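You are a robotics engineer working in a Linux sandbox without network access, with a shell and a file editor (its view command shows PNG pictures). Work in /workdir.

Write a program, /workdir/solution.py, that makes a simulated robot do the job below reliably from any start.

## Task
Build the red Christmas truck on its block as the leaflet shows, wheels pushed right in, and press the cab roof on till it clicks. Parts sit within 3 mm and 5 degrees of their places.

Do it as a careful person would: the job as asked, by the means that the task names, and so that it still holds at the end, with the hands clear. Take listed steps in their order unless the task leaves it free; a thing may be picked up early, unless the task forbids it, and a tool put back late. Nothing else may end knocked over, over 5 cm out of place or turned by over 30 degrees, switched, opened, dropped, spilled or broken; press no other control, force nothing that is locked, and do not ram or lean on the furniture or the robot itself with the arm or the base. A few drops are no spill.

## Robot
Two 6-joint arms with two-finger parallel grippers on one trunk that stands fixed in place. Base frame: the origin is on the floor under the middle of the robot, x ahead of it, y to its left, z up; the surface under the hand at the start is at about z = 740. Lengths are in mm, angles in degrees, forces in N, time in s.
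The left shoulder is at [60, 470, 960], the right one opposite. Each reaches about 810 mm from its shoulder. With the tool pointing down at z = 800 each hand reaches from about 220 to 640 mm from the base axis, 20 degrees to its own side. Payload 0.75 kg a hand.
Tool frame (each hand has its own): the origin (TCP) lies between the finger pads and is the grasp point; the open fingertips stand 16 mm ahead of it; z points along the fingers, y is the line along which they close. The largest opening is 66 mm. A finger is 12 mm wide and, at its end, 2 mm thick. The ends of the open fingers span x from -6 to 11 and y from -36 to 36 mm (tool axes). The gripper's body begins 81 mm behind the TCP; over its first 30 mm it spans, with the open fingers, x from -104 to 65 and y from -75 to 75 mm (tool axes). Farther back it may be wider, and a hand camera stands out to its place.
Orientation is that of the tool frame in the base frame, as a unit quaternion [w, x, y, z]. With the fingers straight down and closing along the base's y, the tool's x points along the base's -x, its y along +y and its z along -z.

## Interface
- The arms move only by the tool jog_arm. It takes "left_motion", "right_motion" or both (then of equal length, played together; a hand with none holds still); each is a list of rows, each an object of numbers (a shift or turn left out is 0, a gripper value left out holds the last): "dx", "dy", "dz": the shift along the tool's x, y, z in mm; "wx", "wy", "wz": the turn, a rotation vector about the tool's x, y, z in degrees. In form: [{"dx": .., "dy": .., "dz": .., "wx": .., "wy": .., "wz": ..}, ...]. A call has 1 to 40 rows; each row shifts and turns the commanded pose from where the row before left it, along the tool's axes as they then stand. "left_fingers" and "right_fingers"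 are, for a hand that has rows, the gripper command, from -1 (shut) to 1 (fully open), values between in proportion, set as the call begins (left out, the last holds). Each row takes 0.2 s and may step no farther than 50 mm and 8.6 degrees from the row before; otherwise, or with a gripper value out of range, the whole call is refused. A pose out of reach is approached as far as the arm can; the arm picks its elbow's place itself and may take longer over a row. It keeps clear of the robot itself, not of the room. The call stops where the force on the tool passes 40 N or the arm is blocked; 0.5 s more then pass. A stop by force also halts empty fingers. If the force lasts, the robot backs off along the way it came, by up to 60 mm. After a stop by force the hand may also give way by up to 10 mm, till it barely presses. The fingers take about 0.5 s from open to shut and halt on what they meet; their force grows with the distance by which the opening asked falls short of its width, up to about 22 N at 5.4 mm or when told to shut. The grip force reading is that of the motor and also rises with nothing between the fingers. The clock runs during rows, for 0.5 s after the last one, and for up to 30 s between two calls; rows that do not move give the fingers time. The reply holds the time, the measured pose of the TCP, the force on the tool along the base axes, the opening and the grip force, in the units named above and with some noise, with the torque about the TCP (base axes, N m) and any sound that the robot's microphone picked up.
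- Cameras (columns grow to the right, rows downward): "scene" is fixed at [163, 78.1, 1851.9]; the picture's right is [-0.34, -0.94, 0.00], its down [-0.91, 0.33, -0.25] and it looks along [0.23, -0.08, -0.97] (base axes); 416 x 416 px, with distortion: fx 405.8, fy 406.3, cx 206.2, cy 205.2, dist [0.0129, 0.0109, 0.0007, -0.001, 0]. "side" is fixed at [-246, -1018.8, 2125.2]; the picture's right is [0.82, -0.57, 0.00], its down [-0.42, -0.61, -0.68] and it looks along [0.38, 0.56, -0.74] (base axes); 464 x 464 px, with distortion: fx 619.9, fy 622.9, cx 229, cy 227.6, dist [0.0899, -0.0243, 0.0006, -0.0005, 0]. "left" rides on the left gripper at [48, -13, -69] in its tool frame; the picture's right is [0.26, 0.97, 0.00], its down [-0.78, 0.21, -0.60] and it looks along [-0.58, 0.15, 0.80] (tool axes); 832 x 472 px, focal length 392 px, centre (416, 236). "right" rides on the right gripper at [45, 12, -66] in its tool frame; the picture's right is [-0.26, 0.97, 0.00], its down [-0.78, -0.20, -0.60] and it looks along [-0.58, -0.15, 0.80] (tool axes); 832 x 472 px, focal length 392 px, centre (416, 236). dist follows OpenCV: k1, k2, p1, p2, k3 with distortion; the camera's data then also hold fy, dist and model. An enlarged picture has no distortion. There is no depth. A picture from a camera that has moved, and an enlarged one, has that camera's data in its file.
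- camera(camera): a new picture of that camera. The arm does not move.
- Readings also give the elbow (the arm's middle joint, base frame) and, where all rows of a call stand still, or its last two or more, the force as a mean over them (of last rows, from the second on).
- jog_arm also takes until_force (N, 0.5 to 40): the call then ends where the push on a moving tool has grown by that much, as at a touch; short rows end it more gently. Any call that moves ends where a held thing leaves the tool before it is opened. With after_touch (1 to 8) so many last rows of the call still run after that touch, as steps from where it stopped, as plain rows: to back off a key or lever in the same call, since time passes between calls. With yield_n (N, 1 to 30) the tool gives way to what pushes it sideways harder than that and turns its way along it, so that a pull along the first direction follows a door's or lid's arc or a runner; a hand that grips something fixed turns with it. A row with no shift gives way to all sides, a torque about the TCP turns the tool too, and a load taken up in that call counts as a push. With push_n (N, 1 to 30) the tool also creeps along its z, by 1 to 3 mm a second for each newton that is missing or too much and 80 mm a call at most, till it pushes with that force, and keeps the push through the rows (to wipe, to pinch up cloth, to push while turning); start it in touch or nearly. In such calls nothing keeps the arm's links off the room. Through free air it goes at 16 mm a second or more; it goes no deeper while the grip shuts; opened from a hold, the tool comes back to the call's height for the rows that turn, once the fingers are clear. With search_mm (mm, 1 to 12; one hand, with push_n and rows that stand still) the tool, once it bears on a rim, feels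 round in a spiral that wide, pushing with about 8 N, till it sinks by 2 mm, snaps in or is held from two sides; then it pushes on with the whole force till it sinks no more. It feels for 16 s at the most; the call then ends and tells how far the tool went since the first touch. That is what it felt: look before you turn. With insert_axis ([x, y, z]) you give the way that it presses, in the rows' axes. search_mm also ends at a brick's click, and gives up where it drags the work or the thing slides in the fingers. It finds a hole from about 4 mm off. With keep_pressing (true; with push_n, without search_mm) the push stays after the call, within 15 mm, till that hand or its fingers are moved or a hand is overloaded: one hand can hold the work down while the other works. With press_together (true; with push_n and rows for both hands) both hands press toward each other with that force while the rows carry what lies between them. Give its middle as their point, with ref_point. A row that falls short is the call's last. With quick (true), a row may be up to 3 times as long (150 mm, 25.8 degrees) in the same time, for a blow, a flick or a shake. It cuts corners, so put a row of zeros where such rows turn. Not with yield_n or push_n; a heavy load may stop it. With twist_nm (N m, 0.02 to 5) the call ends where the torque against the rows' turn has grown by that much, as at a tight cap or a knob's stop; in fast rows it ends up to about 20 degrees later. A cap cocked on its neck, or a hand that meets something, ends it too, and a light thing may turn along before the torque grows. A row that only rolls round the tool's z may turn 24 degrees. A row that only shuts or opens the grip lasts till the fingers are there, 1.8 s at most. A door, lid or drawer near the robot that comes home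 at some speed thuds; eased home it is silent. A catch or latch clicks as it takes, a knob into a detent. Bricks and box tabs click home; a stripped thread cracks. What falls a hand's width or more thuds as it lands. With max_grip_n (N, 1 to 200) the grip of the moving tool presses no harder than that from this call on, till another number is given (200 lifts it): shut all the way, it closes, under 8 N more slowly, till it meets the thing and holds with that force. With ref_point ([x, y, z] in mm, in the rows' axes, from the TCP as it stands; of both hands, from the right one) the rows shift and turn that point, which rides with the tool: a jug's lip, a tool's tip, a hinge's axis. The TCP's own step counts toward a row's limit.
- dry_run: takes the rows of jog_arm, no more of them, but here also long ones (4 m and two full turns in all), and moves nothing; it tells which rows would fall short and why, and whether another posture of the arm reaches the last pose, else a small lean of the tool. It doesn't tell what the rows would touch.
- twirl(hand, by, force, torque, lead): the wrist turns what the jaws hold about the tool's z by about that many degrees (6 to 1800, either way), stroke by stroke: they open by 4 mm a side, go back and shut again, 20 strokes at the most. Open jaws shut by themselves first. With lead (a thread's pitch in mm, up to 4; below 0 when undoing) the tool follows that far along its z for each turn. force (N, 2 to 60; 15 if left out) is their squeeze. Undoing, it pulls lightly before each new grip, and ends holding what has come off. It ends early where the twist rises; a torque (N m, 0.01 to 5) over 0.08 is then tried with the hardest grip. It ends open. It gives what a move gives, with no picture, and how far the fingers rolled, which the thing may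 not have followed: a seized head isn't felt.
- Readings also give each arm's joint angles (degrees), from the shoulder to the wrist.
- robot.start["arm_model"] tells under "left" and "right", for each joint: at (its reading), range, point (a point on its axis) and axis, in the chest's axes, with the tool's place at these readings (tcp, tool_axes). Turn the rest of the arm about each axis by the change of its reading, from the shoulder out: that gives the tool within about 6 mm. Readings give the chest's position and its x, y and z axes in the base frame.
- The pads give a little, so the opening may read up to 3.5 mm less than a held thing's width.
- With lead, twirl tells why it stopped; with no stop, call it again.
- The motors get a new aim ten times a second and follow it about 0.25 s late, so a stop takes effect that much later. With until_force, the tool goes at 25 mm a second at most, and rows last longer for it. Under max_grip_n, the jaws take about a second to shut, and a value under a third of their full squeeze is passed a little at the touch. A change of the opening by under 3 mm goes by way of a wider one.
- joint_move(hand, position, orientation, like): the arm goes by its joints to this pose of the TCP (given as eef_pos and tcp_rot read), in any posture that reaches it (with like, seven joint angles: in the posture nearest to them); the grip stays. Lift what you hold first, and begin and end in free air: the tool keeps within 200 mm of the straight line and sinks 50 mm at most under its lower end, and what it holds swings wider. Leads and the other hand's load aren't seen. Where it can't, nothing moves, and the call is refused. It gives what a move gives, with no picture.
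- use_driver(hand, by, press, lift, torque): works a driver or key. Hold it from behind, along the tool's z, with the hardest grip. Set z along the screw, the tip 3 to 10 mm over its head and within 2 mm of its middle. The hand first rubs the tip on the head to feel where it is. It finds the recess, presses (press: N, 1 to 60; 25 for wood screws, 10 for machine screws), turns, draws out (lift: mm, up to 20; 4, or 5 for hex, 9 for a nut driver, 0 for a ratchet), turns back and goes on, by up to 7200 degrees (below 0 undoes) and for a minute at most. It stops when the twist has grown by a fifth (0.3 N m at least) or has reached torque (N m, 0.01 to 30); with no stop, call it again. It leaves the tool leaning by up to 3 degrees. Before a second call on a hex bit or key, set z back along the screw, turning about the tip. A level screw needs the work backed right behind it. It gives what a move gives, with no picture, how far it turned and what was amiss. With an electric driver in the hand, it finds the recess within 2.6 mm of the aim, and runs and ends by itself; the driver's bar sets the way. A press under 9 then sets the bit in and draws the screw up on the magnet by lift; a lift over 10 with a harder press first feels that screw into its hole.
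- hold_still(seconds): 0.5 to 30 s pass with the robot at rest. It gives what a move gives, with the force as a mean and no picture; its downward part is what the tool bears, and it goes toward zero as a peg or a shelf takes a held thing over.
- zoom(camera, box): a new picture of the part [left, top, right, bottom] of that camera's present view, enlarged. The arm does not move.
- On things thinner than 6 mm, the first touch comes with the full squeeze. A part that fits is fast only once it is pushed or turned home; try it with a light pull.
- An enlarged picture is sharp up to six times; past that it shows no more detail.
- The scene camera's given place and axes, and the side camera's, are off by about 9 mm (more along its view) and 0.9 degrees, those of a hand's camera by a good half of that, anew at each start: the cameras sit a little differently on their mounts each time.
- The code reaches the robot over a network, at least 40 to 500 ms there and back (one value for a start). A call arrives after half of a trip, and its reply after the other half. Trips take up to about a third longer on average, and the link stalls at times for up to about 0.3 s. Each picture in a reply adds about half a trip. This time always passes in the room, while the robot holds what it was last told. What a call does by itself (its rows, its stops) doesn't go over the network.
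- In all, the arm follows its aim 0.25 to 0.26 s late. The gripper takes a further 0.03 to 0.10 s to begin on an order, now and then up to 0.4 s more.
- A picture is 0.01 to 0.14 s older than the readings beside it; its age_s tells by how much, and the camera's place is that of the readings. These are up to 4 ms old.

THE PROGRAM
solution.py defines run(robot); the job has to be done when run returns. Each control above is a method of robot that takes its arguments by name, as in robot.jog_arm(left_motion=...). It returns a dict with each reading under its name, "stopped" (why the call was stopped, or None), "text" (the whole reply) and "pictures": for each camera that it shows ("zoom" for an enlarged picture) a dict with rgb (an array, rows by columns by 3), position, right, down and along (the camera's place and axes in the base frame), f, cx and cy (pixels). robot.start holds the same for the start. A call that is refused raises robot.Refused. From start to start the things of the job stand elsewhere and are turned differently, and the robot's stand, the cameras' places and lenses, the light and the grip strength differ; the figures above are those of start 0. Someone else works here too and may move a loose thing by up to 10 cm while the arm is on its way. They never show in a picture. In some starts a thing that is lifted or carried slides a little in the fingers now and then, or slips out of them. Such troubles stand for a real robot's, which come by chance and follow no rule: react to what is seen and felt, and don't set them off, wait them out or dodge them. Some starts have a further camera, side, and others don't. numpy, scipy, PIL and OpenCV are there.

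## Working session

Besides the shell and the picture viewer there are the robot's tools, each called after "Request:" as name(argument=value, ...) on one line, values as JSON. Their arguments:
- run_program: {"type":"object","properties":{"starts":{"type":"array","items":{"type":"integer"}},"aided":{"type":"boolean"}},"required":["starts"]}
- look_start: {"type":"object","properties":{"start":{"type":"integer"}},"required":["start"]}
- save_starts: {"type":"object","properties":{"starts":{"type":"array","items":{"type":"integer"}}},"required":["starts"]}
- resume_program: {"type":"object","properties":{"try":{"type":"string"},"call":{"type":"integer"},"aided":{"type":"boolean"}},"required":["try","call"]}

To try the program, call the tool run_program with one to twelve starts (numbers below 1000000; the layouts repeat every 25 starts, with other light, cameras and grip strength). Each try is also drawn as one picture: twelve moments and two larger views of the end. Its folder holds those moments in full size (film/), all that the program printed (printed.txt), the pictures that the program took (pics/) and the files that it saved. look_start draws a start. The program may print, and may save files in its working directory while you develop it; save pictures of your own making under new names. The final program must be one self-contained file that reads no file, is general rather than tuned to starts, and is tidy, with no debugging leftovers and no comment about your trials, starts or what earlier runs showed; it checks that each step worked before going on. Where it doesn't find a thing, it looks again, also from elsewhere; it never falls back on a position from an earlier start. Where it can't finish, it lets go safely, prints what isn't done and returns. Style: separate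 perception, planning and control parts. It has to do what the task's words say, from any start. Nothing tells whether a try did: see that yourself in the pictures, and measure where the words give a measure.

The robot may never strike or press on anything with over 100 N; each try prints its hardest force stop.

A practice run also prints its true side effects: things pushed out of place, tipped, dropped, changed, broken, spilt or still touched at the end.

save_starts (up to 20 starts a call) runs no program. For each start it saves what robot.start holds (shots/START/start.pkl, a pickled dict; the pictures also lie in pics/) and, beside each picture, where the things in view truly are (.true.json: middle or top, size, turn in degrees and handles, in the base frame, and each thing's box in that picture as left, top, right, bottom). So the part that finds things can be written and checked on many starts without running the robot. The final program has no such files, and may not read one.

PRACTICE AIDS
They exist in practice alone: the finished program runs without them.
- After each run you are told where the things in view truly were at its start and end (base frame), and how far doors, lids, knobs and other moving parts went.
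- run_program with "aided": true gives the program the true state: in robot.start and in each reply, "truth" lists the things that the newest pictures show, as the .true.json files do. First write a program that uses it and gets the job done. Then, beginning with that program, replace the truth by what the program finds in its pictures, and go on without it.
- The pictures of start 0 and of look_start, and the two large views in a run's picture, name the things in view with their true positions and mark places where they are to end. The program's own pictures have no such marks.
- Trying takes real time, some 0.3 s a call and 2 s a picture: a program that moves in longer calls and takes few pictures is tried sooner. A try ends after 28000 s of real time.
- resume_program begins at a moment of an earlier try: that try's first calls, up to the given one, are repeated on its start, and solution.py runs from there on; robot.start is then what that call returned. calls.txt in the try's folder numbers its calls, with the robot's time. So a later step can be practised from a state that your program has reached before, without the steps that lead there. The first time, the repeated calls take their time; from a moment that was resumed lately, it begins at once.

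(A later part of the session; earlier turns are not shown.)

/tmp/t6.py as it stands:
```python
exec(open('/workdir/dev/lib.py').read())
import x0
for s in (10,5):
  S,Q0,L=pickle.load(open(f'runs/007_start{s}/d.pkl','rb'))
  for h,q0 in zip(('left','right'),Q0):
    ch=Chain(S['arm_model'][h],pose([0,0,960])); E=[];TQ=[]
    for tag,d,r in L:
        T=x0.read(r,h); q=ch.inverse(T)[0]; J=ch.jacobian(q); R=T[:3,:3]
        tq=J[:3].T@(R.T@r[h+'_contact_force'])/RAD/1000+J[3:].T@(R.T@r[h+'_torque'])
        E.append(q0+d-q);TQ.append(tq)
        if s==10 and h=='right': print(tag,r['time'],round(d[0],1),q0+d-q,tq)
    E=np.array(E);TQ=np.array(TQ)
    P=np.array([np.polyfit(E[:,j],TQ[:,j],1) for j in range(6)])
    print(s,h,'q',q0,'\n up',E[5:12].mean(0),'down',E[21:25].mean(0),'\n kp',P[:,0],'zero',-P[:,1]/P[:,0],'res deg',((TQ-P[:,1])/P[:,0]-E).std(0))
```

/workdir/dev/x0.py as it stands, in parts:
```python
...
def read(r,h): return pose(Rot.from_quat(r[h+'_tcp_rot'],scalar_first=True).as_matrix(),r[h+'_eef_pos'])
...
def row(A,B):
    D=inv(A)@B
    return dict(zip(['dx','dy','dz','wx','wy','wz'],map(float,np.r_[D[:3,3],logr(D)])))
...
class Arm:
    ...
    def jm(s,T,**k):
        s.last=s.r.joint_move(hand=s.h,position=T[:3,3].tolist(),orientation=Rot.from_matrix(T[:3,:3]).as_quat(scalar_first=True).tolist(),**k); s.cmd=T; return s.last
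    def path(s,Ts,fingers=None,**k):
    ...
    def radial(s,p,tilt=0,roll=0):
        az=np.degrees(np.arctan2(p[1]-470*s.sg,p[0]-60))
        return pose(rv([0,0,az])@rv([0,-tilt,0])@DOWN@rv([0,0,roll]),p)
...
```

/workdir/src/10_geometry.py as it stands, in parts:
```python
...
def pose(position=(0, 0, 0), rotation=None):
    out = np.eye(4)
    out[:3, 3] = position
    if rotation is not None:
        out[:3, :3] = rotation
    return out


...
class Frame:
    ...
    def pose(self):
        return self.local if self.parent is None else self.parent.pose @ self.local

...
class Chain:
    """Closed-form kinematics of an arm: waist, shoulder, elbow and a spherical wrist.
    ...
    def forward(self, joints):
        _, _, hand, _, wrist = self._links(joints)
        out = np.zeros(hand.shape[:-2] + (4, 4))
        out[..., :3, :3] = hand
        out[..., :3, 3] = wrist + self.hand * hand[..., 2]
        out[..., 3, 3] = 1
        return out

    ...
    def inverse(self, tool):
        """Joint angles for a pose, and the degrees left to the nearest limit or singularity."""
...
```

```bash
cd /workdir && cat src/25_kit.py src/30_vision.py
```

```text
# The kit. All poses are given in the frame of the board: its origin is the middle of the
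# board's top, x runs from the truck's nose to its tail. A part's own origin is the middle of the
# face with which it sits on the truck, and its axes are those of the truck.

def board_shape(length=349.6, width=609.6, thick=8.5, chock=(6.7, 19.7, 6), chock_y=135, cup=(39.6, 39.6, 8.9), cup_at=(130, 265), bar=(107.6, 19.6, 17.9), bar_at=(100, 195), bar_r=4.1, fence=(39.6, 7.8, 21.8), fence_at=(-143.5, 137.5, 47, -5), rack=(21.7, 67.6, 11.9), slot=(8, 58.2, 0)):
    solids = [box((0, 0, -thick / 2), (length, width, thick), BOARD),
              box((0, 0, 8), (200, 60, 16), SHADE)]
    for side in (1, -1):
        solids += [box((x, side * chock_y, chock[2] / 2), chock, WOOD) for x in (-155, -115, -75, -35)]
        solids += [box((cup_at[0], side * cup_at[1], cup[2] / 2), cup, WOOD),
                   box((bar_at[0], side * bar_at[1], bar[2] / 2), bar, WOOD),
                   box((fence_at[3], side * fence_at[2], fence[2] / 2), fence, WOOD)]
        solids += [spot((bar_at[0] + x, side * bar_at[1], bar[2]), Z, bar_r, SHADE) for x in (-42, 42)]
    solids += [box((x, 0, fence[2] / 2), (fence[1], fence[0], fence[2]), WOOD) for x in fence_at[:2]]
    for x, y in ((-25, 245), (45, 260)):
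        solids += [box((x, y, rack[2] / 2), rack, WOOD), patch((x, y, rack[2]), Z, slot, SHADE)]
    return Shape(solids)


def peg(x, y, z, radius, height):
    return lathe((x, y, z), Z, [(0, radius), (height - 1, radius), (height, radius - 1)], WOOD,
                 sides=16)


def chassis_shape(size=(263.8, 84, 19.8), bumper_at=(-135, 0, -11.5), bumper=(5.6, 83.8, 12.5), big=(3.95, 12.1), small=(2.95, 12.1), hood=(-100, -64), cab=(-17, 22), bed=(30, 114, 35), tree=(46, 98, 11.7), axle=(-82, 72, -9, 4.2), front=(-122, 7, 47.1), rear=(122, 7, 55)):
    solids = [box((0, 0, -size[2] / 2), size, SLATE), box(bumper_at, bumper, WHITE, bevel=1.2),
              patch((front[0], 0, 0), Z, (*front[1:], 0)), patch((rear[0], 0, 0), Z, (*rear[1:], 0))]
    solids += [peg(x, 0, 0, *big) for x in hood]
    solids += [spot((x, 0, 0), Z, tree[2], TYRE) for x in tree[:2]]
    for side in (1, -1):
        solids += [peg(cab[0], side * cab[1], 0, *big)]
        solids += [peg(x, side * bed[2], 0, *small) for x in bed[:2]]
        solids += [spot((x, side * size[1] / 2, axle[2]), side * Y, axle[3]) for x in axle[:2]]
    return Shape(solids)


def wheel_shape(r=23, w=14, c=(2, 2), axle=(3.9, 22), hub=(15, 8.3), hub_h=(0.3, 0.8)):
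    return Shape([lathe((0, 0, 0), -Y, [(0, r - c[1]), (c[0], r), (w - c[0], r), (w, r - c[1])], TYRE, sides=32),
                  lathe((0, 0, 0), Y, [(0, axle[0]), (axle[1] - 1, axle[0]), (axle[1], axle[0] - 1)], WOOD, sides=16),
                  spot((0, -w, 0), -Y, hub[0], WHITE, hub_h[0]), spot((0, -w, 0), -Y, hub[1], RED, hub_h[1])])


def fender(near, far, outer=33, inner=28, drop=10, end=65):
    a = np.linspace(-end, end, 11) * RAD
    return [Solid([(r * np.sin(b), y, r * np.cos(b) - drop) for b in pair for y in (near, far)
                   for r in (inner, outer)], RED) for pair in zip(a, a[1:])]


def hood_shape(length=69.7, half=24.9, wall=24, top=37.5, out=57.9, arch=(34, 28, 10, 66.7)):
    a = np.linspace(0, np.pi, 19)
    section = [(half, 0), (-half, 0), *zip(half * np.cos(a), wall + (top - wall) * np.sin(a))]
    return Shape([Solid([(x, y, z) for x in (-length / 2, length / 2) for y, z in section], RED)]
                 + fender(half, out, *arch) + fender(-half, -out, *arch))


def cab_shape(size=(56, 84, 72), bevel=1.5, knob=(4, 8), pane=(54.5, 24, 68, 40), pane_x=0):
    return Shape([box((0, 0, size[2] / 2), size, RED, bevel=bevel), peg(0, 0, size[2], *knob),
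                  patch((-size[0] / 2, 0, pane[0]), -X, (0, pane[2], pane[1]), GLASS)]
                 + [patch((pane_x, side * size[1] / 2, pane[0]), side * Y, (pane[3], 0, pane[1]), GLASS)
                    for side in (1, -1)])


def roof_shape(size=(57.4, 87.4, 14), bevel=1.8):
    return Shape([box((0, 0, size[2] / 2), size, WHITE, bevel=bevel)])


def grille_shape(size=(5.8, 45.6, 43.9), pitch=6.4, bar=(25, 3, 30)):
    return Shape([box((0, 0, size[2] / 2), size, WHITE)]
                 + [patch((-size[0] / 2, pitch * (k - 2.5), bar[0]), -X, (0, *bar[1:]), TYRE) for k in range(6)])


def tailgate_shape(size=(5.8, 53.6, 43.9), bar=(22, 46, 4)):
    return Shape([box((0, 0, size[2] / 2), size, RED), patch((-size[0] / 2, 0, bar[0]), -X, (0, *bar[1:]), WHITE)])


def bed_side_shape(size=(115.8, 13.8, 34), out=22.9, arch=(34, 28, 10, 66.7), hole=(42, 3.5)):
    return Shape([box((0, 0, size[2] / 2), size, RED)] + fender(-size[1] / 2, -out, *arch)
                 + [spot((x, 0, size[2]), Z, hole[1]) for x in (-hole[0], hole[0])])


def rail_shape(post=(9.6, 11.6, 31.7), at=42, pin=(3, 12), slat=(111.6, 5.8, 9.8), heights=(9, 24)):
    solids = [box((0, 0, z), slat, WOOD) for z in heights]
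    for x in (-at, at):
        solids += [box((x, 0, post[2] / 2), post, WOOD),
                   lathe((x, 0, 0), -Z, [(0, pin[0]), (pin[1] - 1, pin[0]), (pin[1], pin[0] - 1)], WOOD, sides=12)]
    return Shape(solids)


def tree_shape(trunk=10.8, t1=(24, 19, 32, 19, 50, 9.2), t2=(46, 16.5, 54, 16.5, 72, 7.4), t3=(68.5, 12.5, 79, 12.5, 100, 2)):
    return Shape([lathe((0, 0, 0), Z, [(0, trunk), (t1[0], trunk)], BARK)]
                 + [lathe((0, 0, 0), Z, np.reshape(t, (3, 2)), GREEN) for t in (t1, t2, t3)])


def finger_corners(side, levels):
    return [(x, side * y, z) for z, xs, ys in levels for x in xs for y in ys]


def finger_shape(side, margin=0.0):
    """One finger in tool axes, shut. It is a wedge whose inner face leans in towards the tip."""
    m = margin
    wedge = [(16 + m, (-1.1 - m, 8.9 + m), (-m, 1.6 + m)), (-45, (-22.8 - m, 20.8 + m), (5.9 - m, 28.8 + m))]
    root = [wedge[1], (-53, (-29, 26), (6, 32)), (-62, (-29, 26), (6, 33)), (-81, (-23, 19), (8, 33))]
    return Shape([Solid(finger_corners(side, levels), ROBOT) for levels in (wedge, root)])


# ======================================================================================
# Perception: fitting the shapes to pictures
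# ======================================================================================

OPPONENT = np.array([(0.25, 0.35, 0.15), (1.6, -1.6, 0), (0, 1.5, -1.5)], np.float32)


def tone(rgb):
    """Log brightness and two log colour ratios; their differences ignore exposure and cast."""
    return np.log(rgb + np.float32(12)) @ OPPONENT.T


def shaded(material, normal):
    return COLOURS[material] * np.interp(normal[:, 2], (-1, 0, 0.7, 1), (0.4, 0.62, 0.93, 1))[:, None]


def sample(image, pixels, mode=cv2.INTER_LINEAR):
    """The image's values at a 2-d array of pixels."""
    return cv2.remap(image, np.asarray(pixels, np.float32), None, mode,
                     borderMode=cv2.BORDER_REPLICATE)


def camera_pose(picture):
    axes = np.stack([picture["right"], picture["down"], picture["along"]], 1)
    return pose(picture["position"], squared_up(axes))


class View:
    """A picture without distortion, and the frame of the camera that took it."""

    def __init__(self, picture, camera):
        self.camera = camera
        self.rgb = picture["rgb"]
        self.focal = np.array([picture["f"], picture.get("fy", picture["f"])])
        self.centre = np.array([picture["cx"], picture["cy"]]) - 0.5
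        self.size = np.array(self.rgb.shape[1::-1])

    def project(self, points):
        seen = apply(inv(self.camera.pose), points)
        depth = np.maximum(seen[..., 2], 1e-3)
        return self.centre + self.focal * seen[..., :2] / depth[..., None], depth

    def rays(self, pixels):
        flat = (pixels - self.centre) / self.focal
        return unit(np.c_[flat, np.ones(len(flat))]) @ self.camera.pose[:3, :3].T

    def inside(self, pixels, margin=3):
        return np.all((pixels > margin) & (pixels < self.size - 1 - margin), -1)

    def tones(self, blur, shrink=1):
        image = self.rgb
        if shrink > 1:
            image = cv2.resize(image, None, fx=1 / shrink, fy=1 / shrink,
                               interpolation=cv2.INTER_AREA)
        return tone(cv2.GaussianBlur(image.astype(np.float32), (0, 0), blur / shrink))


class Outline:
    """The edge points of one body that a view should show, and the contrast due at each."""

    def __init__(self, view, body, scenery, most, spacing=3.0):
        self.view, self.body = view, body
        where, eye = body.pose, view.camera.pose[:3, 3]
        rows = body.shape.edges
        sight = unit(apply(inv(where), eye) - rows[:, :3])
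        f1, f2 = np.sum(sight * rows[:, 6:9], 1), np.sum(sight * rows[:, 9:12], 1)
        rows = rows[(f1 * f2 < 0) | ((rows[:, 12] > 0) & (np.minimum(f1, f2) > 0.08))]
        pixels, depth = view.project(apply(where, rows[:, :3]))
        rows = rows[view.inside(pixels) & (depth > 15)]
        self.points, self.tangents = rows[:, :3], rows[:, 3:6]
        self.update()
        run = np.cumsum(np.minimum(rows[:, 13] * self.stretch, 3 * spacing))
        if len(run):
            self.keep(np.diff(run // max(spacing, run[-1] / most), prepend=0) > 0)
        count = len(self.points)
        side = 2.0 * self.normals
        depth, material, normal, owner = (
            value.reshape((3, count) + value.shape[1:]) for value in cast(scenery, eye, view.rays(
                np.vstack([self.pixels, self.pixels - side, self.pixels + side]))))
        distance = norm(apply(where, self.points) - eye, axis=1)
        self.sides = [tone(shaded(material[k], normal[k])) for k in (1, 2)]
        self.contrast = self.sides[1] - self.sides[0]
        self.materials = material[1:].T
        alike = ((material[1] == material[2]) & (np.sum(normal[1] * normal[2], 1) > 0.8)
                 & (np.abs(depth[1] - depth[2]) < 6))
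        shown = (depth[0] > distance - 1.5) & ~alike
        if body.shape.solids[0].material != ROBOT:
            shown &= np.all(material != ROBOT, 0)
        self.contrast, self.materials = self.contrast[shown], self.materials[shown]
        self.sides = [side[shown] for side in self.sides]
        self.keep(shown)

    def __len__(self):
        return len(self.points)

    def keep(self, which):
        self.points, self.tangents = self.points[which], self.tangents[which]
        self.update()

    def update(self):
        where = self.body.pose
        self.pixels, self.depth = self.view.project(apply(where, self.points))
        along = self.view.project(apply(where, self.points + 0.1 * self.tangents))[0] - self.pixels
        self.stretch = 10 * norm(along, axis=1)
        self.normals = unit(along[:, ::-1] * (1, -1))

    def jacobian(self, frames):
        """How each pixel moves with a twist of each frame: points x 2 x 6 frames."""
        camera = self.view.camera.pose
        points = apply(self.body.pose, self.points)
        flat = (self.pixels - self.view.centre) / self.view.focal
        by_world = (camera[:3, :2].T - flat[:, :, None] * camera[:3, 2]) * (
            self.view.focal / self.depth[:, None])[:, :, None]
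        out = np.zeros((len(points), 2, 6 * len(frames)))
        for k, frame in enumerate(frames):
            sign = int(self.body.rides_on(frame)) - int(self.view.camera.rides_on(frame))
            if sign:
                where = frame.pose
                by_shift = sign * by_world @ where[:3, :3]
                out[:, :, 6 * k:6 * k + 3] = by_shift
                out[:, :, 6 * k + 3:6 * k + 6] = RAD * np.cross(
                    apply(inv(where), points)[:, None], by_shift)
        return out

    def find_edges(self, reach):
        """Looks across the outline for the likeliest few edges at each point."""
        steps = np.arange(-reach - 3, reach + 4)
        along = self.normals[:, ::-1] * (1, -1)
        line = self.pixels[:, None] + steps[:, None] * self.normals[:, None]
        rgb = np.mean([sample(self.view.rgb, line + k * along[:, None]) for k in (-1.5, -0.5, 0.5, 1.5)],
                      0, dtype=np.float32)
        tones = tone(rgb)
        slope = norm(rgb[:, 2:] - rgb[:, :-2], axis=-1)
        before, here, after = slope[:, 1:-3], slope[:, 2:-2], slope[:, 3:-1]
        step = tones[:, 5:-1] - tones[:, 1:-5]
        sharp = norm(tones[:, 4:-2] - tones[:, 2:-4], axis=-1)
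        wide = norm(tones[:, 6:] - tones[:, :-6], axis=-1)
        size, due = norm(step, axis=-1), norm(self.contrast, axis=1)[:, None]
        agreement = np.sum(step * self.contrast[:, None], -1) / (size * due + 1e-6)
        trust = np.minimum(6 * due ** 2, 3) * np.all(self.materials != UNKNOWN, 1)[:, None]
        merit = (sharp ** 2 / (sharp ** 2 + (0.05 + 0.22 * due) ** 2) * np.exp(trust * (agreement - 1))
                 * np.clip(3.5 * sharp / (wide + 0.01) - 1, 0.1, 1)
                 * ((here >= before) & (here > after) & (here > 5)))
        offset = steps[3:-3] + 0.5 * (after - before) / np.maximum(2 * here - before - after, 1e-3)
        best = np.argsort(-merit, 1)[:, :3]
        self.merit = np.take_along_axis(merit, best, 1)
        offset = np.clip(np.take_along_axis(offset, best, 1), -99, 99)
        self.found = self.pixels[:, None] + offset[:, :, None] * self.normals[:, None]

    def residuals(self, width):
        """Distance to the edge found at each point, and how much it is to be believed."""
        offset = np.sum((self.found - self.pixels[:, None]) * self.normals[:, None], -1)
        weight = self.merit * np.exp(-0.5 * (offset / width) ** 2)
        total = weight.sum(1)
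        return (weight * offset).sum(1) / (total + 1e-9), total / (total + 0.15)


class Fit:
    """Moves some frames until the outlines of the bodies lie on the edges in the views.

    `free` maps each frame to its uncertainty: six deviations along its own axes, or a covariance.
    """

    def __init__(self, views, bodies, scenery, free):
        self.views, self.bodies, self.scenery = views, bodies, scenery
        self.frames = list(free)
        self.origins = [frame.local.copy() for frame in self.frames]
        self.prior = np.zeros((6 * len(free),) * 2)
        for k, spread in enumerate(free.values()):
            spread = np.asarray(spread, float)
            self.prior[6 * k:6 * k + 6, 6 * k:6 * k + 6] = (
                np.diag(spread ** 2) if spread.ndim == 1 else spread)
        self.covariance = self.prior
        self.outlines = []

    def trace(self, most):
        outlines = [Outline(view, body, self.scenery, most)
                    for view in self.views for body in self.bodies]
        self.outlines = [outline for outline in outlines if len(outline)]
        return bool(self.outlines)

    def move(self, step):
        for frame, twist in zip(self.frames, step.reshape(-1, 6)):
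            frame.local = twisted(frame.local, twist)
        for outline in self.outlines:
            outline.update()

    def moved(self):
        return np.concatenate([twist_between(origin, frame.local)
                               for origin, frame in zip(self.origins, self.frames)])

    def undo(self):
        for origin, frame in zip(self.origins, self.frames):
            frame.local = origin.copy()

    def search(self, tries=1200):
        """Coarse stage: draws poses from the uncertainty and closes in on the best."""
        if not self.trace(300):
            return self
        random = np.random.default_rng(0)
        root = np.linalg.cholesky(self.prior)
        moves = [(outline.jacobian(self.frames) @ root).astype(np.float32) for outline in self.outlines]
        spread = np.sqrt(np.median(np.concatenate([np.sum(m ** 2, (1, 2)) for m in moves])) / 2)
        width = np.clip(spread / 2.5, 2, 10)
        guesses = random.normal(size=(tries, len(root)))
        guesses[0] = 0
        metric = sum(np.einsum("nik,nil->kl", m, m) for m in moves) / sum(len(m) for m in moves)
        while True:
            shrink = 2 if width > 2.5 else 1
            tones = {view: view.tones(0.6 * width, shrink) for view in {o.view for o in self.outlines}}
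            jitter = np.linalg.cholesky(np.linalg.inv(metric / (0.6 * width) ** 2 + 6 * np.eye(len(root))))
            for _ in range(3):
                score = -0.6 * np.sum(guesses ** 2, 1)
                for outline, move in zip(self.outlines, moves):
                    pixels = outline.pixels.astype(np.float32) + (
                        guesses.astype(np.float32) @ move.reshape(-1, len(root)).T).reshape(len(guesses), -1, 2)
                    pixels = (pixels + 0.5) / shrink - 0.5
                    side = (outline.normals * width * 0.8 / shrink).astype(np.float32)
                    step = sample(tones[outline.view], pixels + side) - sample(tones[outline.view], pixels - side)
                    due = (0.7 * outline.contrast).astype(np.float32)
                    score += np.sum(2 * np.einsum("gnc,nc->gn", step, due) / (
                        np.einsum("gnc,gnc->gn", step, step) + np.sum(due ** 2, 1) + 0.03), 1)
                best = guesses[np.argsort(-score)[:12]]
                guesses = np.vstack([best, best[:4].mean(0), np.repeat(best, np.arange(26, 2, -2), 0)
                                     + random.normal(size=(180, len(root))) @ jitter.T])
            if width <= 2:
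                break
            width = max(2, width / 1.8)
        self.move(root @ best[0])
        return self

    def refine(self, reaches=(6, 3), most=700):
        """Fine stage: weighted least squares on the distances to the edges nearby."""
        stiffness = np.linalg.inv(self.prior)
        for reach in reaches:
            if not self.trace(most):
                break
            rows = []
            for outline in self.outlines:
                outline.find_edges(reach)
                rows.append(np.einsum("ni,nik->nk", outline.normals, outline.jacobian(self.frames)))
            rows = np.vstack(rows)
            for width in np.geomspace(0.6 * reach, 0.9, 6):
                error, weight = np.hstack([o.residuals(width) for o in self.outlines])
                weight = weight / (2.0 + width ** 2)
                self.covariance = np.linalg.inv(stiffness + (rows.T * weight) @ rows)
                self.move(self.covariance @ (rows.T @ (weight * error) - stiffness @ self.moved()))
        return self

    def support(self, *bodies):
        """The share of these bodies' outline that lies on edges, and the number of its points."""
        weights = [o.residuals(1.0)[1] for o in self.outlines if o.body in (bodies or self.bodies)]
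        if not weights:
            return 0.0, 0
        weights = np.concatenate(weights)
        return float(weights.mean()), len(weights)
```

```bash
cd /workdir && cat dev/x0.py dev/lib.py; cat dev/cal.py; cat /tmp/t5.py; cp /tmp/t5.py dev/t5.py; cp /tmp/t6.py dev/t6.py; ls runs
```

```text
"""first experiments: simple mover"""
import numpy as np, pickle, time
from scipy.spatial.transform import Rotation as Rot
def pose(R=None,p=(0,0,0)):
    T=np.eye(4); T[:3,3]=p
    if R is not None: T[:3,:3]=R
    return T
def rv(v): return Rot.from_rotvec(np.radians(v)).as_matrix()
def logr(R): return np.degrees(Rot.from_matrix(R[:3,:3]).as_rotvec())
inv=np.linalg.inv
def read(r,h): return pose(Rot.from_quat(r[h+'_tcp_rot'],scalar_first=True).as_matrix(),r[h+'_eef_pos'])
def campose(p):
    R=np.stack([p['right'],p['down'],p['along']],1); u,s,vt=np.linalg.svd(R)
    return pose(u@vt,p['position'])
def row(A,B):
    D=inv(A)@B
    return dict(zip(['dx','dy','dz','wx','wy','wz'],map(float,np.r_[D[:3,3],logr(D)])))
def interp(A,B,n):
    w=logr(inv(A)@B)
    return [pose(A[:3,:3]@rv(w*k/n),A[:3,3]+(B[:3,3]-A[:3,3])*k/n) for k in range(1,n+1)]
DOWN=np.diag([-1.,1,-1])
class Arm:
    def __init__(s,robot,h):
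        s.r=robot;s.h=h;s.last=robot.start;s.cmd=read(robot.start,h)
        s.sg=1 if h=='left' else -1
        if h in robot.start['pictures']: s.cam=inv(s.cmd)@campose(robot.start['pictures'][h])
    def jm(s,T,**k):
        s.last=s.r.joint_move(hand=s.h,position=T[:3,3].tolist(),orientation=Rot.from_matrix(T[:3,:3]).as_quat(scalar_first=True).tolist(),**k); s.cmd=T; return s.last
    def path(s,Ts,fingers=None,**k):
        while Ts:
            rows=[]
            for T in Ts[:40]: rows.append(row(s.cmd,T)); s.cmd=T
            Ts=Ts[40:]
            if fingers is not None: k[s.h+'_fingers']=fingers
            s.last=s.r.jog_arm(**{s.h+'_motion':rows},**k)
            if s.last['stopped']: print('STOP',s.last['stopped'])
        return s.last
    def go(s,T,step=45,**k):
        n=int(max(np.linalg.norm(T[:3,3]-s.cmd[:3,3])/step,np.linalg.norm(logr(inv(s.cmd)@T))/8))+1
        return s.path(interp(s.cmd,T,n),**k)
    def T(s): return read(s.last,s.h)
    def radial(s,p,tilt=0,roll=0):
        az=np.degrees(np.arctan2(p[1]-470*s.sg,p[0]-60))
        return pose(rv([0,0,az])@rv([0,-tilt,0])@DOWN@rv([0,0,roll]),p)
    def park(s): return s.jm(s.radial([330,620*s.sg,1000]))
def proj(p,X):
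    d=np.asarray(X,float)-p['position']; z=d@p['along']; x=d@p['right']/z; y=d@p['down']/z
    k=p.get('dist',[0]*5); r2=x*x+y*y; g=1+k[0]*r2+k[1]*r2*r2
    return np.stack([p['cx']+p['f']*(x*g+2*k[2]*x*y+k[3]*(r2+2*x*x)),p['cy']+p.get('fy',p['f'])*(y*g+k[2]*(r2+2*y*y)+2*k[3]*x*y)],-1)
def zoom_at(robot,base,cam,X,z=6):
    u=proj(base,X); H,W=base['rgb'].shape[:2]; w=W/z/2; h=H/z/2
    u=np.clip(u,[w,h],[W-w,H-h])
    return robot.zoom(camera=cam,box=[float(u[0]-w),float(u[1]-h),float(u[0]+w),float(u[1]+h)])['pictures']['zoom']
import sys,glob,pickle,time,json
sys.path.insert(0,'/workdir/dev')
for _f in sorted(glob.glob('/workdir/src/*.py')): exec(compile(open(_f).read(),_f,'exec'))
from sheet import sheet
np.set_printoptions(precision=2,suppress=True,linewidth=170)
def overlay(view,outlines,k=2,crop=None,size=None):
    im=cv2.resize((255*(view.rgb/255)**.8).astype('uint8'),None,fx=k,fy=k,interpolation=cv2.INTER_CUBIC); P=[]
    for o in outlines:
        if o.view is not view: continue
        w=o.residuals(1.0)[1] if hasattr(o,'found') else np.ones(len(o))
        for p,a in zip(o.pixels,w):
            c=((p+.5)*k-.5)
            cv2.circle(im,tuple(int(round(v*16)) for v in c),int(16*(1 if size is None else 1.2)),(0,255,0) if a>.4 else (0,120,255),-1,cv2.LINE_AA,4)
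        if crop is o.body: P.append(o.pixels*k)
    if crop is not None:
        P=np.vstack(P) if P else view.project(apply(crop.pose,crop.shape.corners))[0]*k
        c=(P.min(0)+P.max(0))/2; w=(P.max(0)-P.min(0)).max()/2+12*k; s=size/2/w
        im=cv2.warpAffine(im,np.array([[s,0,size/2-c[0]*s],[0,s,size/2-c[1]*s]]),(size,size),flags=cv2.INTER_LINEAR)
    return im
exec(open('/workdir/dev/dims.py').read().replace("if __name__","if 0 and __name__"))
import x0
FS={(sg,m):finger_shape(sg,m) for sg in (1,-1) for m in (0,.6)}
for sg in (1,-1): FS[sg,0]._edges=FS[sg,0].edges[FS[sg,0].edges[:,2]>-35]
def fing(w,tool,m): return [Body('finger',FS[sg,m],pose((0,sg*w/2,0)),tool) for sg in (1,-1)]
OUT={}; ims=[]; ALL=[]
for s in (3,10):
  D=pickle.load(open(f'runs/006_start{s}/d.pkl','rb')); S=D['start']; K,board,ch,parts=mkworld(S['truth'])
  for h in ('left','right'):
    tool=Frame(); p=S['pictures'][h]; cam=Frame(inv(x0.read(S,h))@camera_pose(p),tool); b=fing(S[h+'_grip_width'],None,0)
    f=Fit([View(p,cam)],b,b,{tool:[4,3,5,.3,.3,.3]}).search().refine((10,6,3,3)); M=cam.pose; print(f.moved(),f.support())
    R=[]
    for hh,Tc,r,p in D['views']:
        if hh!=h: continue
        T=x0.read(r,h); tool=Frame(inv(pose(K))@T); v=View(p,Frame(M,tool)); sc=[table,board,ch]+parts+fing(r[h+'_grip_width'],tool,.6)
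        Fit([v],[board,ch]+parts,sc,{tool:[6,6,6,2.5,2.5,2.5]}).search(3000)
        Fit([v],[board,ch]+parts,sc,{tool:[3,3,3,1,1,1]}).search().refine()
        f=Fit([v],[board,ch],sc,{tool:[3,3,3,1,1,1]}).refine((4,3))
        Tt=pose(K)@tool.pose; R.append((Tc,T,Tt,r,f.support(),f.covariance)); ALL.append(f)
        if s==3 and h=='left': print(np.array(r[h+'_joint angles'])[[0,1,3,4,5,6]].round(),Tt[:3,3]-T[:3,3],rotvec(Tt@inv(T)),np.round(f.support(),2))
        if len(R) in (3,14): ims.append(overlay(v,f.outlines,1))
    OUT[s,h]=(S,R)
pickle.dump(OUT,open('/tmp/cal.pkl','wb')); sheet(ims[:4],'/tmp/a.png',2)
dimfit(ALL[::2],[4,4,3,3])
exec(open('/workdir/dev/lib.py').read())
OUT=pickle.load(open('/tmp/cal.pkl','rb'))
for (s,h),(S,R) in OUT.items():
    ch=Chain(S['arm_model'][h],pose([0,0,960])); F={k:[] for k in ('off','tool','base','sag','link','back','dir')}; y=[]; Q=[];DQ=[]; G=[]
    for Tc,T,Tt,r,sup,cov in R:
        q=ch.inverse(T)[0]; J=ch.jacobian(q); P,A=ch.axes(q); y.append(twist_between(T,Tt)); Q.append(q); dq=ch.inverse(Tc)[0]-q; DQ.append(dq)
        ms=[(1,.9,(P[1]+P[2])/2),(2,.7,(P[2]+P[3])/2),(5,.8,apply(T,(-8,0,-105)))]
        tq=np.array([sum(m*9.81*np.cross(c-P[j],-Z)@A[j]/1000 for k,m,c in ms if k>=j) for j in range(6)]); G.append(tq)
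        F['off'].append(J); F['tool'].append(np.eye(6)); F['sag'].append((J*tq)[:,1:5]); F['back'].append((J*np.tanh(tq/.03))[:,[3,5]]); F['dir'].append(J*np.sign(dq))
        F['base'].append(np.stack([twist_between(T,twisted(np.eye(4),e*.01)@T)*100 for e in np.eye(6)],1))
        F['link'].append(np.stack([np.r_[unit(v)@T[:3,:3],0,0,0] for v in (P[2]-P[1],P[3]-P[2],A[1])],1))
    y=np.array(y); W=np.array([1,1,1,4,4,4]); print(s,h,'raw',np.sqrt((y**2).mean(0)),min(r[4][0] for r in R))
    for keys in (['off','tool'],['off','tool','sag'],['off','tool','sag','back'],['off','tool','sag','back','dir'],['off','tool','sag','back','base','link']):
        A=np.concatenate([np.array(F[k]) for k in keys],2); Aw=(A*W[:,None]).reshape(-1,A.shape[2])
        x=np.linalg.solve(Aw.T@Aw+.01*np.eye(A.shape[2]),Aw.T@(y*W).ravel()); print('  ',keys[-1],(y-A@x).std(0),x if keys[-1] in('back','link') else x[-6:] if keys[-1]=='dir' else '')
    print('   cmd-read',np.mean(DQ,0),np.std(DQ,0),'tq',np.mean(G,0))
003_start0
004_start0
005_start0
005_start11
005_start2
005_start3
006_start10
006_start3
007_start10
007_start5
```

```bash
cd /workdir && cat > solution.py <<'EOF'
import sys; sys.path.insert(0,'/workdir/dev')
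import x0,pickle
exec(open('/workdir/src/10_geometry.py').read())
def run(robot):
    S=robot.start; rng=np.random.default_rng(1)
    arms=[x0.Arm(robot,h) for h in ('left','right')]; L=[]
    for a,p,t in zip(arms,([400,150,930],[560,-120,930]),(10,35)):
        a.ch=Chain(S['arm_model'][a.h],pose([0,0,960])); a.jm(a.radial(p,t,30)); a.q0=a.ch.inverse(a.cmd)[0]
    def go(tag,dqs):
        k={}
        for a in arms:
            rows=[]
            for d in dqs:
                T=a.ch.forward(a.q0+d); rows.append(x0.row(a.cmd,T)); a.cmd=T
            k[a.h+'_motion']=rows
        r=robot.jog_arm(**k); L.append((tag,np.zeros(6)+dqs[-1],r))
    sg=np.array([1,1,-1,1,1,1])
    try:
        go('s',[-1*sg,-2*sg,-2*sg]); go('s',[-1.5*sg,-1*sg])
        for v in list(np.arange(-.8,1.01,.2))+list(np.arange(.8,-1.61,-.2)): go('s',[v*sg])
        for k in range(6): go('w',[-1.6*sg]*8)
        t0=-1.6*sg
        for amp,n,per in ((1.0,8,1),(1.0,8,2),(1.5,8,1)):
            for k in range(4):
                t=rng.uniform(-3,3,6)
                go('p',[t0+(t-t0)*u for u in (.25,.5,.75,1,1)]); t0=t
                go(f'd{amp}{per}',[t+sg*amp*(1-i/n)*(-1)**i for i in range(n) for _ in range(per)]+[t])
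    finally:
        pickle.dump((S,[a.q0 for a in arms],L),open('d.pkl','wb'))
EOF
sed -i 's/007_/008_/' dev/t6.py
```

```text
(no output)
```

Request:
run_program(starts=[10,5])

```text
start 10: the program ran to its end; ended at 104 s after 57 calls; force stops 0; side effects: none; picture: runs/008_start10/film.png
truly, at the start (base frame, mm): truck wheel middle [340.0, 74.0, 771.0], turned 180.0 degrees; truck wheel middle [471.0, 67.0, 771.0], turned -104.0 degrees; bed side middle [606.0, 53.0, 766.0], turned 168.0 degrees; stake rail middle [609.0, 111.0, 771.0], turned -174.0 degrees; little fir tree middle [662.0, 248.0, 790.0], turned 150.0 degrees; truck wheel middle [340.0, -174.0, 771.0], turned 0.0 degrees; truck wheel middle [420.0, -174.0, 771.0], turned 0.0 degrees; bed side middle [536.0, -164.0, 766.0], turned -27.0 degrees; stake rail middle [372.0, -371.0, 762.0], turned -177.0 degrees; little fir tree middle [636.0, -197.0, 799.0], turned -81.0 degrees; truck hood middle [361.0, 236.0, 768.0], turned 139.0 degrees; truck cab middle [448.0, -271.0, 789.0], turned 88.0 degrees; radiator grille middle [450.0, 195.0, 773.0], turned 0.0 degrees; tailgate middle [520.0, 210.0, 773.0], turned 0.0 degrees; cab roof middle [320.0, -271.0, 756.0], turned -12.0 degrees; truck chassis middle [472.0, -50.0, 781.0], turned 0.0 degrees
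truly, at the end (base frame, mm): truck wheel middle [340.0, 74.0, 771.0], turned 180.0 degrees; truck wheel middle [471.0, 67.0, 771.0], turned -104.0 degrees; bed side middle [606.0, 53.0, 766.0], turned 168.0 degrees; stake rail middle [609.0, 111.0, 771.0], turned -174.0 degrees; little fir tree middle [662.0, 248.0, 790.0], turned 150.0 degrees; truck wheel middle [340.0, -174.0, 771.0], turned 0.0 degrees; truck wheel middle [420.0, -174.0, 771.0], turned 0.0 degrees; bed side middle [536.0, -164.0, 766.0], turned -27.0 degrees; stake rail middle [372.0, -371.0, 762.0], turned -177.0 degrees; little fir tree middle [636.0, -197.0, 799.0], turned -81.0 degrees; truck hood middle [361.0, 236.0, 768.0], turned 139.0 degrees; truck cab middle [448.0, -271.0, 789.0], turned 88.0 degrees; radiator grille middle [450.0, 195.0, 773.0], turned 0.0 degrees; tailgate middle [520.0, 210.0, 773.0], turned 0.0 degrees; cab roof middle [320.0, -271.0, 756.0], turned -12.0 degrees; truck chassis middle [472.0, -50.0, 781.0], turned 0.0 degrees

start 5: the program ran to its end; ended at 108 s after 57 calls; force stops 0; side effects: none; picture: runs/008_start5/film.png
truly, at the start (base frame, mm): truck wheel middle [297.0, 186.0, 771.0], turned -129.0 degrees; truck wheel middle [469.0, 185.0, 771.0], turned -76.0 degrees; bed side middle [567.0, 173.0, 766.0], turned 3.0 degrees; stake rail middle [525.0, 295.0, 775.0], turned 0.0 degrees; little fir tree middle [555.0, 238.0, 799.0], turned 70.0 degrees; truck wheel middle [290.0, -24.0, 771.0], turned 0.0 degrees; truck wheel middle [348.0, -24.0, 771.0], turned -87.0 degrees; bed side middle [500.0, -30.0, 766.0], turned 0.0 degrees; stake rail middle [480.0, -109.0, 771.0], turned -53.0 degrees; little fir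 tree middle [387.0, -194.0, 799.0], turned 165.0 degrees; truck hood middle [315.0, 322.0, 768.0], turned -27.0 degrees; truck cab middle [381.0, -97.0, 789.0], turned -79.0 degrees; radiator grille middle [400.0, 345.0, 773.0], turned 0.0 degrees; tailgate middle [470.0, 360.0, 773.0], turned 0.0 degrees; cab roof middle [290.0, -140.0, 756.0], turned 0.0 degrees; truck chassis middle [422.0, 100.0, 781.0], turned 0.0 degrees
truly, at the end (base frame, mm): truck wheel middle [297.0, 186.0, 771.0], turned -129.0 degrees; truck wheel middle [469.0, 185.0, 771.0], turned -76.0 degrees; bed side middle [567.0, 173.0, 766.0], turned 3.0 degrees; stake rail middle [525.0, 295.0, 775.0], turned 0.0 degrees; little fir tree middle [555.0, 238.0, 799.0], turned 70.0 degrees; truck wheel middle [290.0, -24.0, 771.0], turned 0.0 degrees; truck wheel middle [348.0, -24.0, 771.0], turned -87.0 degrees; bed side middle [500.0, -30.0, 766.0], turned 0.0 degrees; stake rail middle [480.0, -109.0, 771.0], turned -53.0 degrees; little fir tree middle [387.0, -194.0, 799.0], turned 165.0 degrees; truck hood middle [315.0, 322.0, 768.0], turned -27.0 degrees; truck cab middle [381.0, -97.0, 789.0], turned -79.0 degrees; radiator grille middle [400.0, 345.0, 773.0], turned 0.0 degrees; tailgate middle [470.0, 360.0, 773.0], turned 0.0 degrees; cab roof middle [290.0, -140.0, 756.0], turned 0.0 degrees; truck chassis middle [422.0, 100.0, 781.0], turned 0.0 degrees
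```

```bash
cd /workdir && ls runs; python dev/t6.py
```

```text
003_start0
004_start0
005_start0
005_start11
005_start2
005_start3
006_start10
006_start3
007_start10
007_start5
008_start10
008_start5
10 left q [-43.26  29.24  80.28   0.    60.49  30.  ] 
 up [ 0.13 -0.24 -0.89  0.16  0.12  0.14] down [-0.04 -1.82 -0.03 -0.32 -0.15 -0.05] 
 kp [-0.24 -0.12 -6.16 -0.32  2.75 -0.06] zero [-0.15  2.23 -0.38 -0.06  0.03  0.07] res deg [0.81 5.34 0.18 0.3  0.57 0.76]
s 5.6 -2.0 [-0.01 -2.3   0.24 -0.18 -0.57 -0.02] [ 0.42  0.75 -3.78  0.15 -2.54  0.08]
s 6.8 -1.0 [-0.04 -1.31 -0.73  0.23  0.19  0.08] [-0.15  0.83  0.29 -0.09 -0.03 -0.06]
s 7.8 -0.8 [ 0.16 -1.02 -0.95 -0.2  -0.07  0.31] [-0.52  1.81  3.08 -0.17  1.46 -0.06]
s 8.8 -0.6 [ 0.12 -0.89 -0.8   0.07 -0.08  0.23] [-0.66  1.18  1.67 -0.04  0.85  0.05]
s 9.8 -0.4 [ 0.17 -0.67 -0.91 -0.1  -0.07  0.5 ] [ 0.39  1.19  3.4  -0.    1.83 -0.07]
s 10.8 -0.2 [ 0.08 -0.46 -1.09  0.08  0.13  0.19] [-0.27  0.72  2.77  0.05  1.65  0.07]
s 11.8 -0.0 [ 0.24 -0.36 -0.87 -0.15 -0.28  0.12] [-0.46  0.63  3.7  -0.2   2.19 -0.06]
s 12.8 0.2 [ 0.12 -0.26 -1.11  0.03  0.03  0.13] [0.08 0.21 3.1  0.07 2.04 0.04]
s 13.8 0.4 [ 0.19 -0.33 -0.86 -0.23 -0.23  0.24] [-0.03  0.52  3.73 -0.08  2.26 -0.05]
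s 14.8 0.6 [ 0.02 -0.32 -0.89  0.11 -0.2  -0.02] [-0.6   0.45  3.27 -0.08  2.12  0.02]
s 15.9 0.8 [ 0.16 -0.37 -0.97 -0.06 -0.05 -0.02] [ 0.43  0.54  3.57 -0.01  2.13 -0.04]
s 16.9 1.0 [ 0.04 -0.28 -1.02  0.21  0.02  0.06] [-0.33  0.92  3.81  0.02  2.27  0.08]
s 17.9 0.8 [-0.14 -0.52 -0.65  0.   -0.31 -0.12] [-0.18  0.39  3.61 -0.13  2.24 -0.05]
s 18.9 0.6 [-0.17 -0.75 -0.45 -0.06 -0.35 -0.11] [ 0.03 -0.39  0.75  0.14  0.74  0.11]
s 19.9 0.4 [-0.06 -0.92 -0.31 -0.36  0.12  0.07] [ 0.16 -1.24 -2.59  0.16 -1.32  0.09]
s 20.9 0.2 [-0.1  -1.1  -0.32 -0.22  0.01 -0.05] [-0.4  -0.94 -2.31  0.03 -1.21  0.09]
s 21.9 0.0 [-0.13 -1.33 -0.02 -0.21 -0.37 -0.32] [-0.08  0.15 -1.35  0.07 -1.11  0.07]
s 22.9 -0.2 [-0.06 -1.47 -0.26 -0.42 -0.08 -0.01] [-0.1  -0.47 -3.36  0.12 -2.03  0.11]
s 23.9 -0.4 [-0.09 -1.66 -0.21 -0.22 -0.21 -0.28] [-0.11  0.46 -2.88  0.1  -1.9   0.09]
s 25.0 -0.6 [-0.18 -1.85 -0.01  0.63 -0.41 -0.66] [ 0.16  1.24 -0.75  0.09 -0.96  0.06]
s 26.0 -0.8 [-0.1  -2.04 -0.01 -0.13 -0.3  -0.24] [-0.18  0.21 -3.8   0.03 -2.46  0.06]
s 27.0 -1.0 [-0.22 -2.23 -0.13 -0.01 -0.08 -0.32] [-0.14  1.28 -2.66  0.05 -2.02  0.09]
s 28.1 -1.2 [-0.06 -2.16 -0.16 -0.25 -0.19 -0.02] [ 0.21  1.63 -2.62  0.1  -2.07  0.07]
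s 29.1 -1.4 [-0.09 -2.17  0.05 -0.16 -0.51 -0.1 ] [ 0.42  0.66 -3.9   0.15 -2.71  0.06]
s 30.3 -1.6 [-0.07 -2.24 -0.13 -0.23 -0.06 -0.05] [-0.3   1.19 -2.81  0.08 -2.12  0.11]
w 32.7 -1.6 [-0.06 -2.14 -0.23  0.01  0.02 -0.19] [-0.15  1.45 -2.03  0.07 -1.77  0.08]
w 35.1 -1.6 [-0.06 -2.08 -0.24  0.01 -0.04 -0.18] [ 0.26  1.44 -1.69  0.06 -1.56  0.01]
w 37.6 -1.6 [-0.05 -1.93 -0.44 -0.12  0.16  0.03] [-0.26  1.42 -1.81  0.01 -1.58  0.05]
w 40.0 -1.6 [-0.04 -1.88 -0.42 -0.13  0.09  0.05] [-0.36  1.52 -1.53  0.01 -1.43  0.07]
w 42.4 -1.6 [-0.02 -1.83 -0.42 -0.15  0.05  0.08] [ 0.58  1.56 -1.24  0.15 -1.22  0.03]
w 44.8 -1.6 [-0.05 -1.75 -0.51  0.03  0.14 -0.18] [-0.01  1.09 -1.35  0.01 -1.15 -0.  ]
p 46.6 0.1 [ 0.08 -0.31 -1.18  0.31  0.06 -0.13] [ 0.08  0.56  3.52 -0.15  2.21 -0.13]
d1.01 49.2 0.1 [ 0.   -0.92 -0.56  0.   -0.19 -0.14] [ 0.15  1.15  1.4  -0.07  0.54 -0.07]
p 51.0 2.0 [ 0.17 -1.97 -0.31 -0.48  0.11  0.02] [ 0.02  1.19 -2.47  0.11 -2.14  0.1 ]
d1.01 53.6 2.0 [ 0.02 -1.86 -0.37 -0.26 -0.44 -0.14] [ 0.54  2.05  0.43  0.1  -0.25 -0.  ]
p 55.4 -1.0 [ 0.03 -0.22 -1.07  0.02 -0.46 -0.14] [-0.14 -0.1   3.11 -0.07  2.26 -0.03]
d1.01 58.0 -1.0 [-0.07 -0.8  -0.7  -0.1  -0.2  -0.05] [ 0.14  0.54  1.69 -0.04  0.85 -0.04]
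p 59.8 -1.8 [-0.14 -2.13 -0.27 -0.1   0.12  0.34] [-0.25  0.72 -3.77  0.03 -2.8   0.08]
d1.01 62.4 -1.8 [ 0.01 -1.91 -0.26 -0.08 -0.23 -0.12] [ 0.32  1.01 -1.66  0.02 -1.36 -0.01]
p 64.2 2.8 [-0.1  -0.3  -0.85  0.06 -0.24 -0.29] [ 0.17  1.02  3.98  0.04  2.27 -0.01]
d1.02 68.4 2.8 [ 0.02 -1.25 -0.38  0.07 -0.44 -0.07] [0.18 0.54 0.28 0.04 0.17 0.  ]
p 70.2 0.1 [-0.11 -2.06 -0.35  0.01 -0.01 -0.39] [ 0.98  1.4  -2.46  0.1  -2.18 -0.07]
d1.02 74.5 0.1 [-0.02 -1.32 -0.85  0.03 -0.2   0.04] [-0.4   1.51  0.87 -0.02  0.28  0.04]
p 76.2 -2.8 [-0.02 -0.34 -0.89 -0.26 -0.19  0.01] [-0.35  0.71  3.69  0.06  2.22  0.07]
d1.02 80.5 -2.8 [-0.05 -1.24 -0.68  0.26  0.04 -0.47] [ 0.43  0.7  -0.33  0.23 -0.29  0.1 ]
p 82.3 0.6 [ 0.1  -2.1  -0.12 -0.03 -0.22  0.06] [-0.24  1.37 -2.28 -0.15 -2.02 -0.08]
d1.02 86.5 0.6 [-0.04 -1.38 -0.58  0.19 -0.11 -0.09] [-0.28  1.57  0.43  0.04 -0.18  0.07]
p 88.4 -2.1 [-0.09 -0.28 -1.18  0.02 -0.02  0.06] [ 0.07  0.17  3.21 -0.08  2.19 -0.04]
d1.51 91.0 -2.1 [ 0.08 -1.27 -0.48 -0.2  -0.37  0.12] [-0.09  0.82  0.33  0.01 -0.    0.02]
p 92.8 -1.9 [ 0.08 -2.12 -0.03  0.25 -0.25 -0.55] [-0.32  1.62 -2.58  0.03 -2.35  0.05]
d1.51 95.4 -1.9 [ 0.08 -1.57 -0.48 -0.11 -0.03  0.25] [-0.08  1.36 -0.49 -0.03 -0.85  0.01]
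p 97.2 -1.4 [ 0.19 -1.93 -1.24 -0.16 -0.07 -0.19] [-0.19  3.1   1.46  0.06  0.26  0.07]
d1.51 99.8 -1.4 [ 0.11 -1.37 -0.81  0.18 -0.14 -0.12] [ 0.32  1.24  0.15 -0.01 -0.11 -0.06]
p 101.6 -1.7 [-0.06 -0.18 -0.4  -0.1   0.04  0.3 ] [-0.17 -2.88 -2.25  0.07 -0.64  0.06]
d1.51 104.2 -1.7 [ 0.19 -1.09 -0.62 -0.17  0.03  0.25] [ 0.29  0.79  0.51  0.02  0.15 -0.01]
10 right q [34.99 43.21 64.11  0.   37.68 30.  ] 
 up [ 0.12 -0.34 -0.97 -0.   -0.08  0.1 ] down [-0.11 -2.2  -0.09 -0.16 -0.21 -0.12] 
 kp [-0.3  -0.6  -6.09 -0.09 -0.26 -0.05] zero [-0.06  0.06 -0.53  0.2  -0.92  0.48] res deg [1.09 1.27 0.2  0.95 6.54 1.34]
5 left q [-43.26  29.26  80.25   0.    60.49  30.  ] 
 up [ 0.05 -0.33 -0.96  0.09  0.21  0.08] down [-0.09 -1.72 -0.15 -0.33 -0.1   0.02] 
 kp [-0.18  0.24 -6.46 -0.24  0.42 -0.03] zero [-0.27 -2.95 -0.46 -0.13  0.62  0.33] res deg [1.38 2.67 0.25 0.41 4.24 1.59]
5 right q [34.99 43.19 64.13  0.   37.67 30.  ] 
 up [ 0.09 -0.39 -0.74  0.33 -0.18 -0.26] down [-0.14 -2.16  0.13 -0.08 -0.39 -0.17] 
 kp [-1.15 -0.34 -5.03 -0.06  0.32  0.01] zero [ 0.02  0.68 -0.45 -0.37  0.66  1.88] res deg [0.31 2.29 0.33 1.48 5.24 6.34]
```

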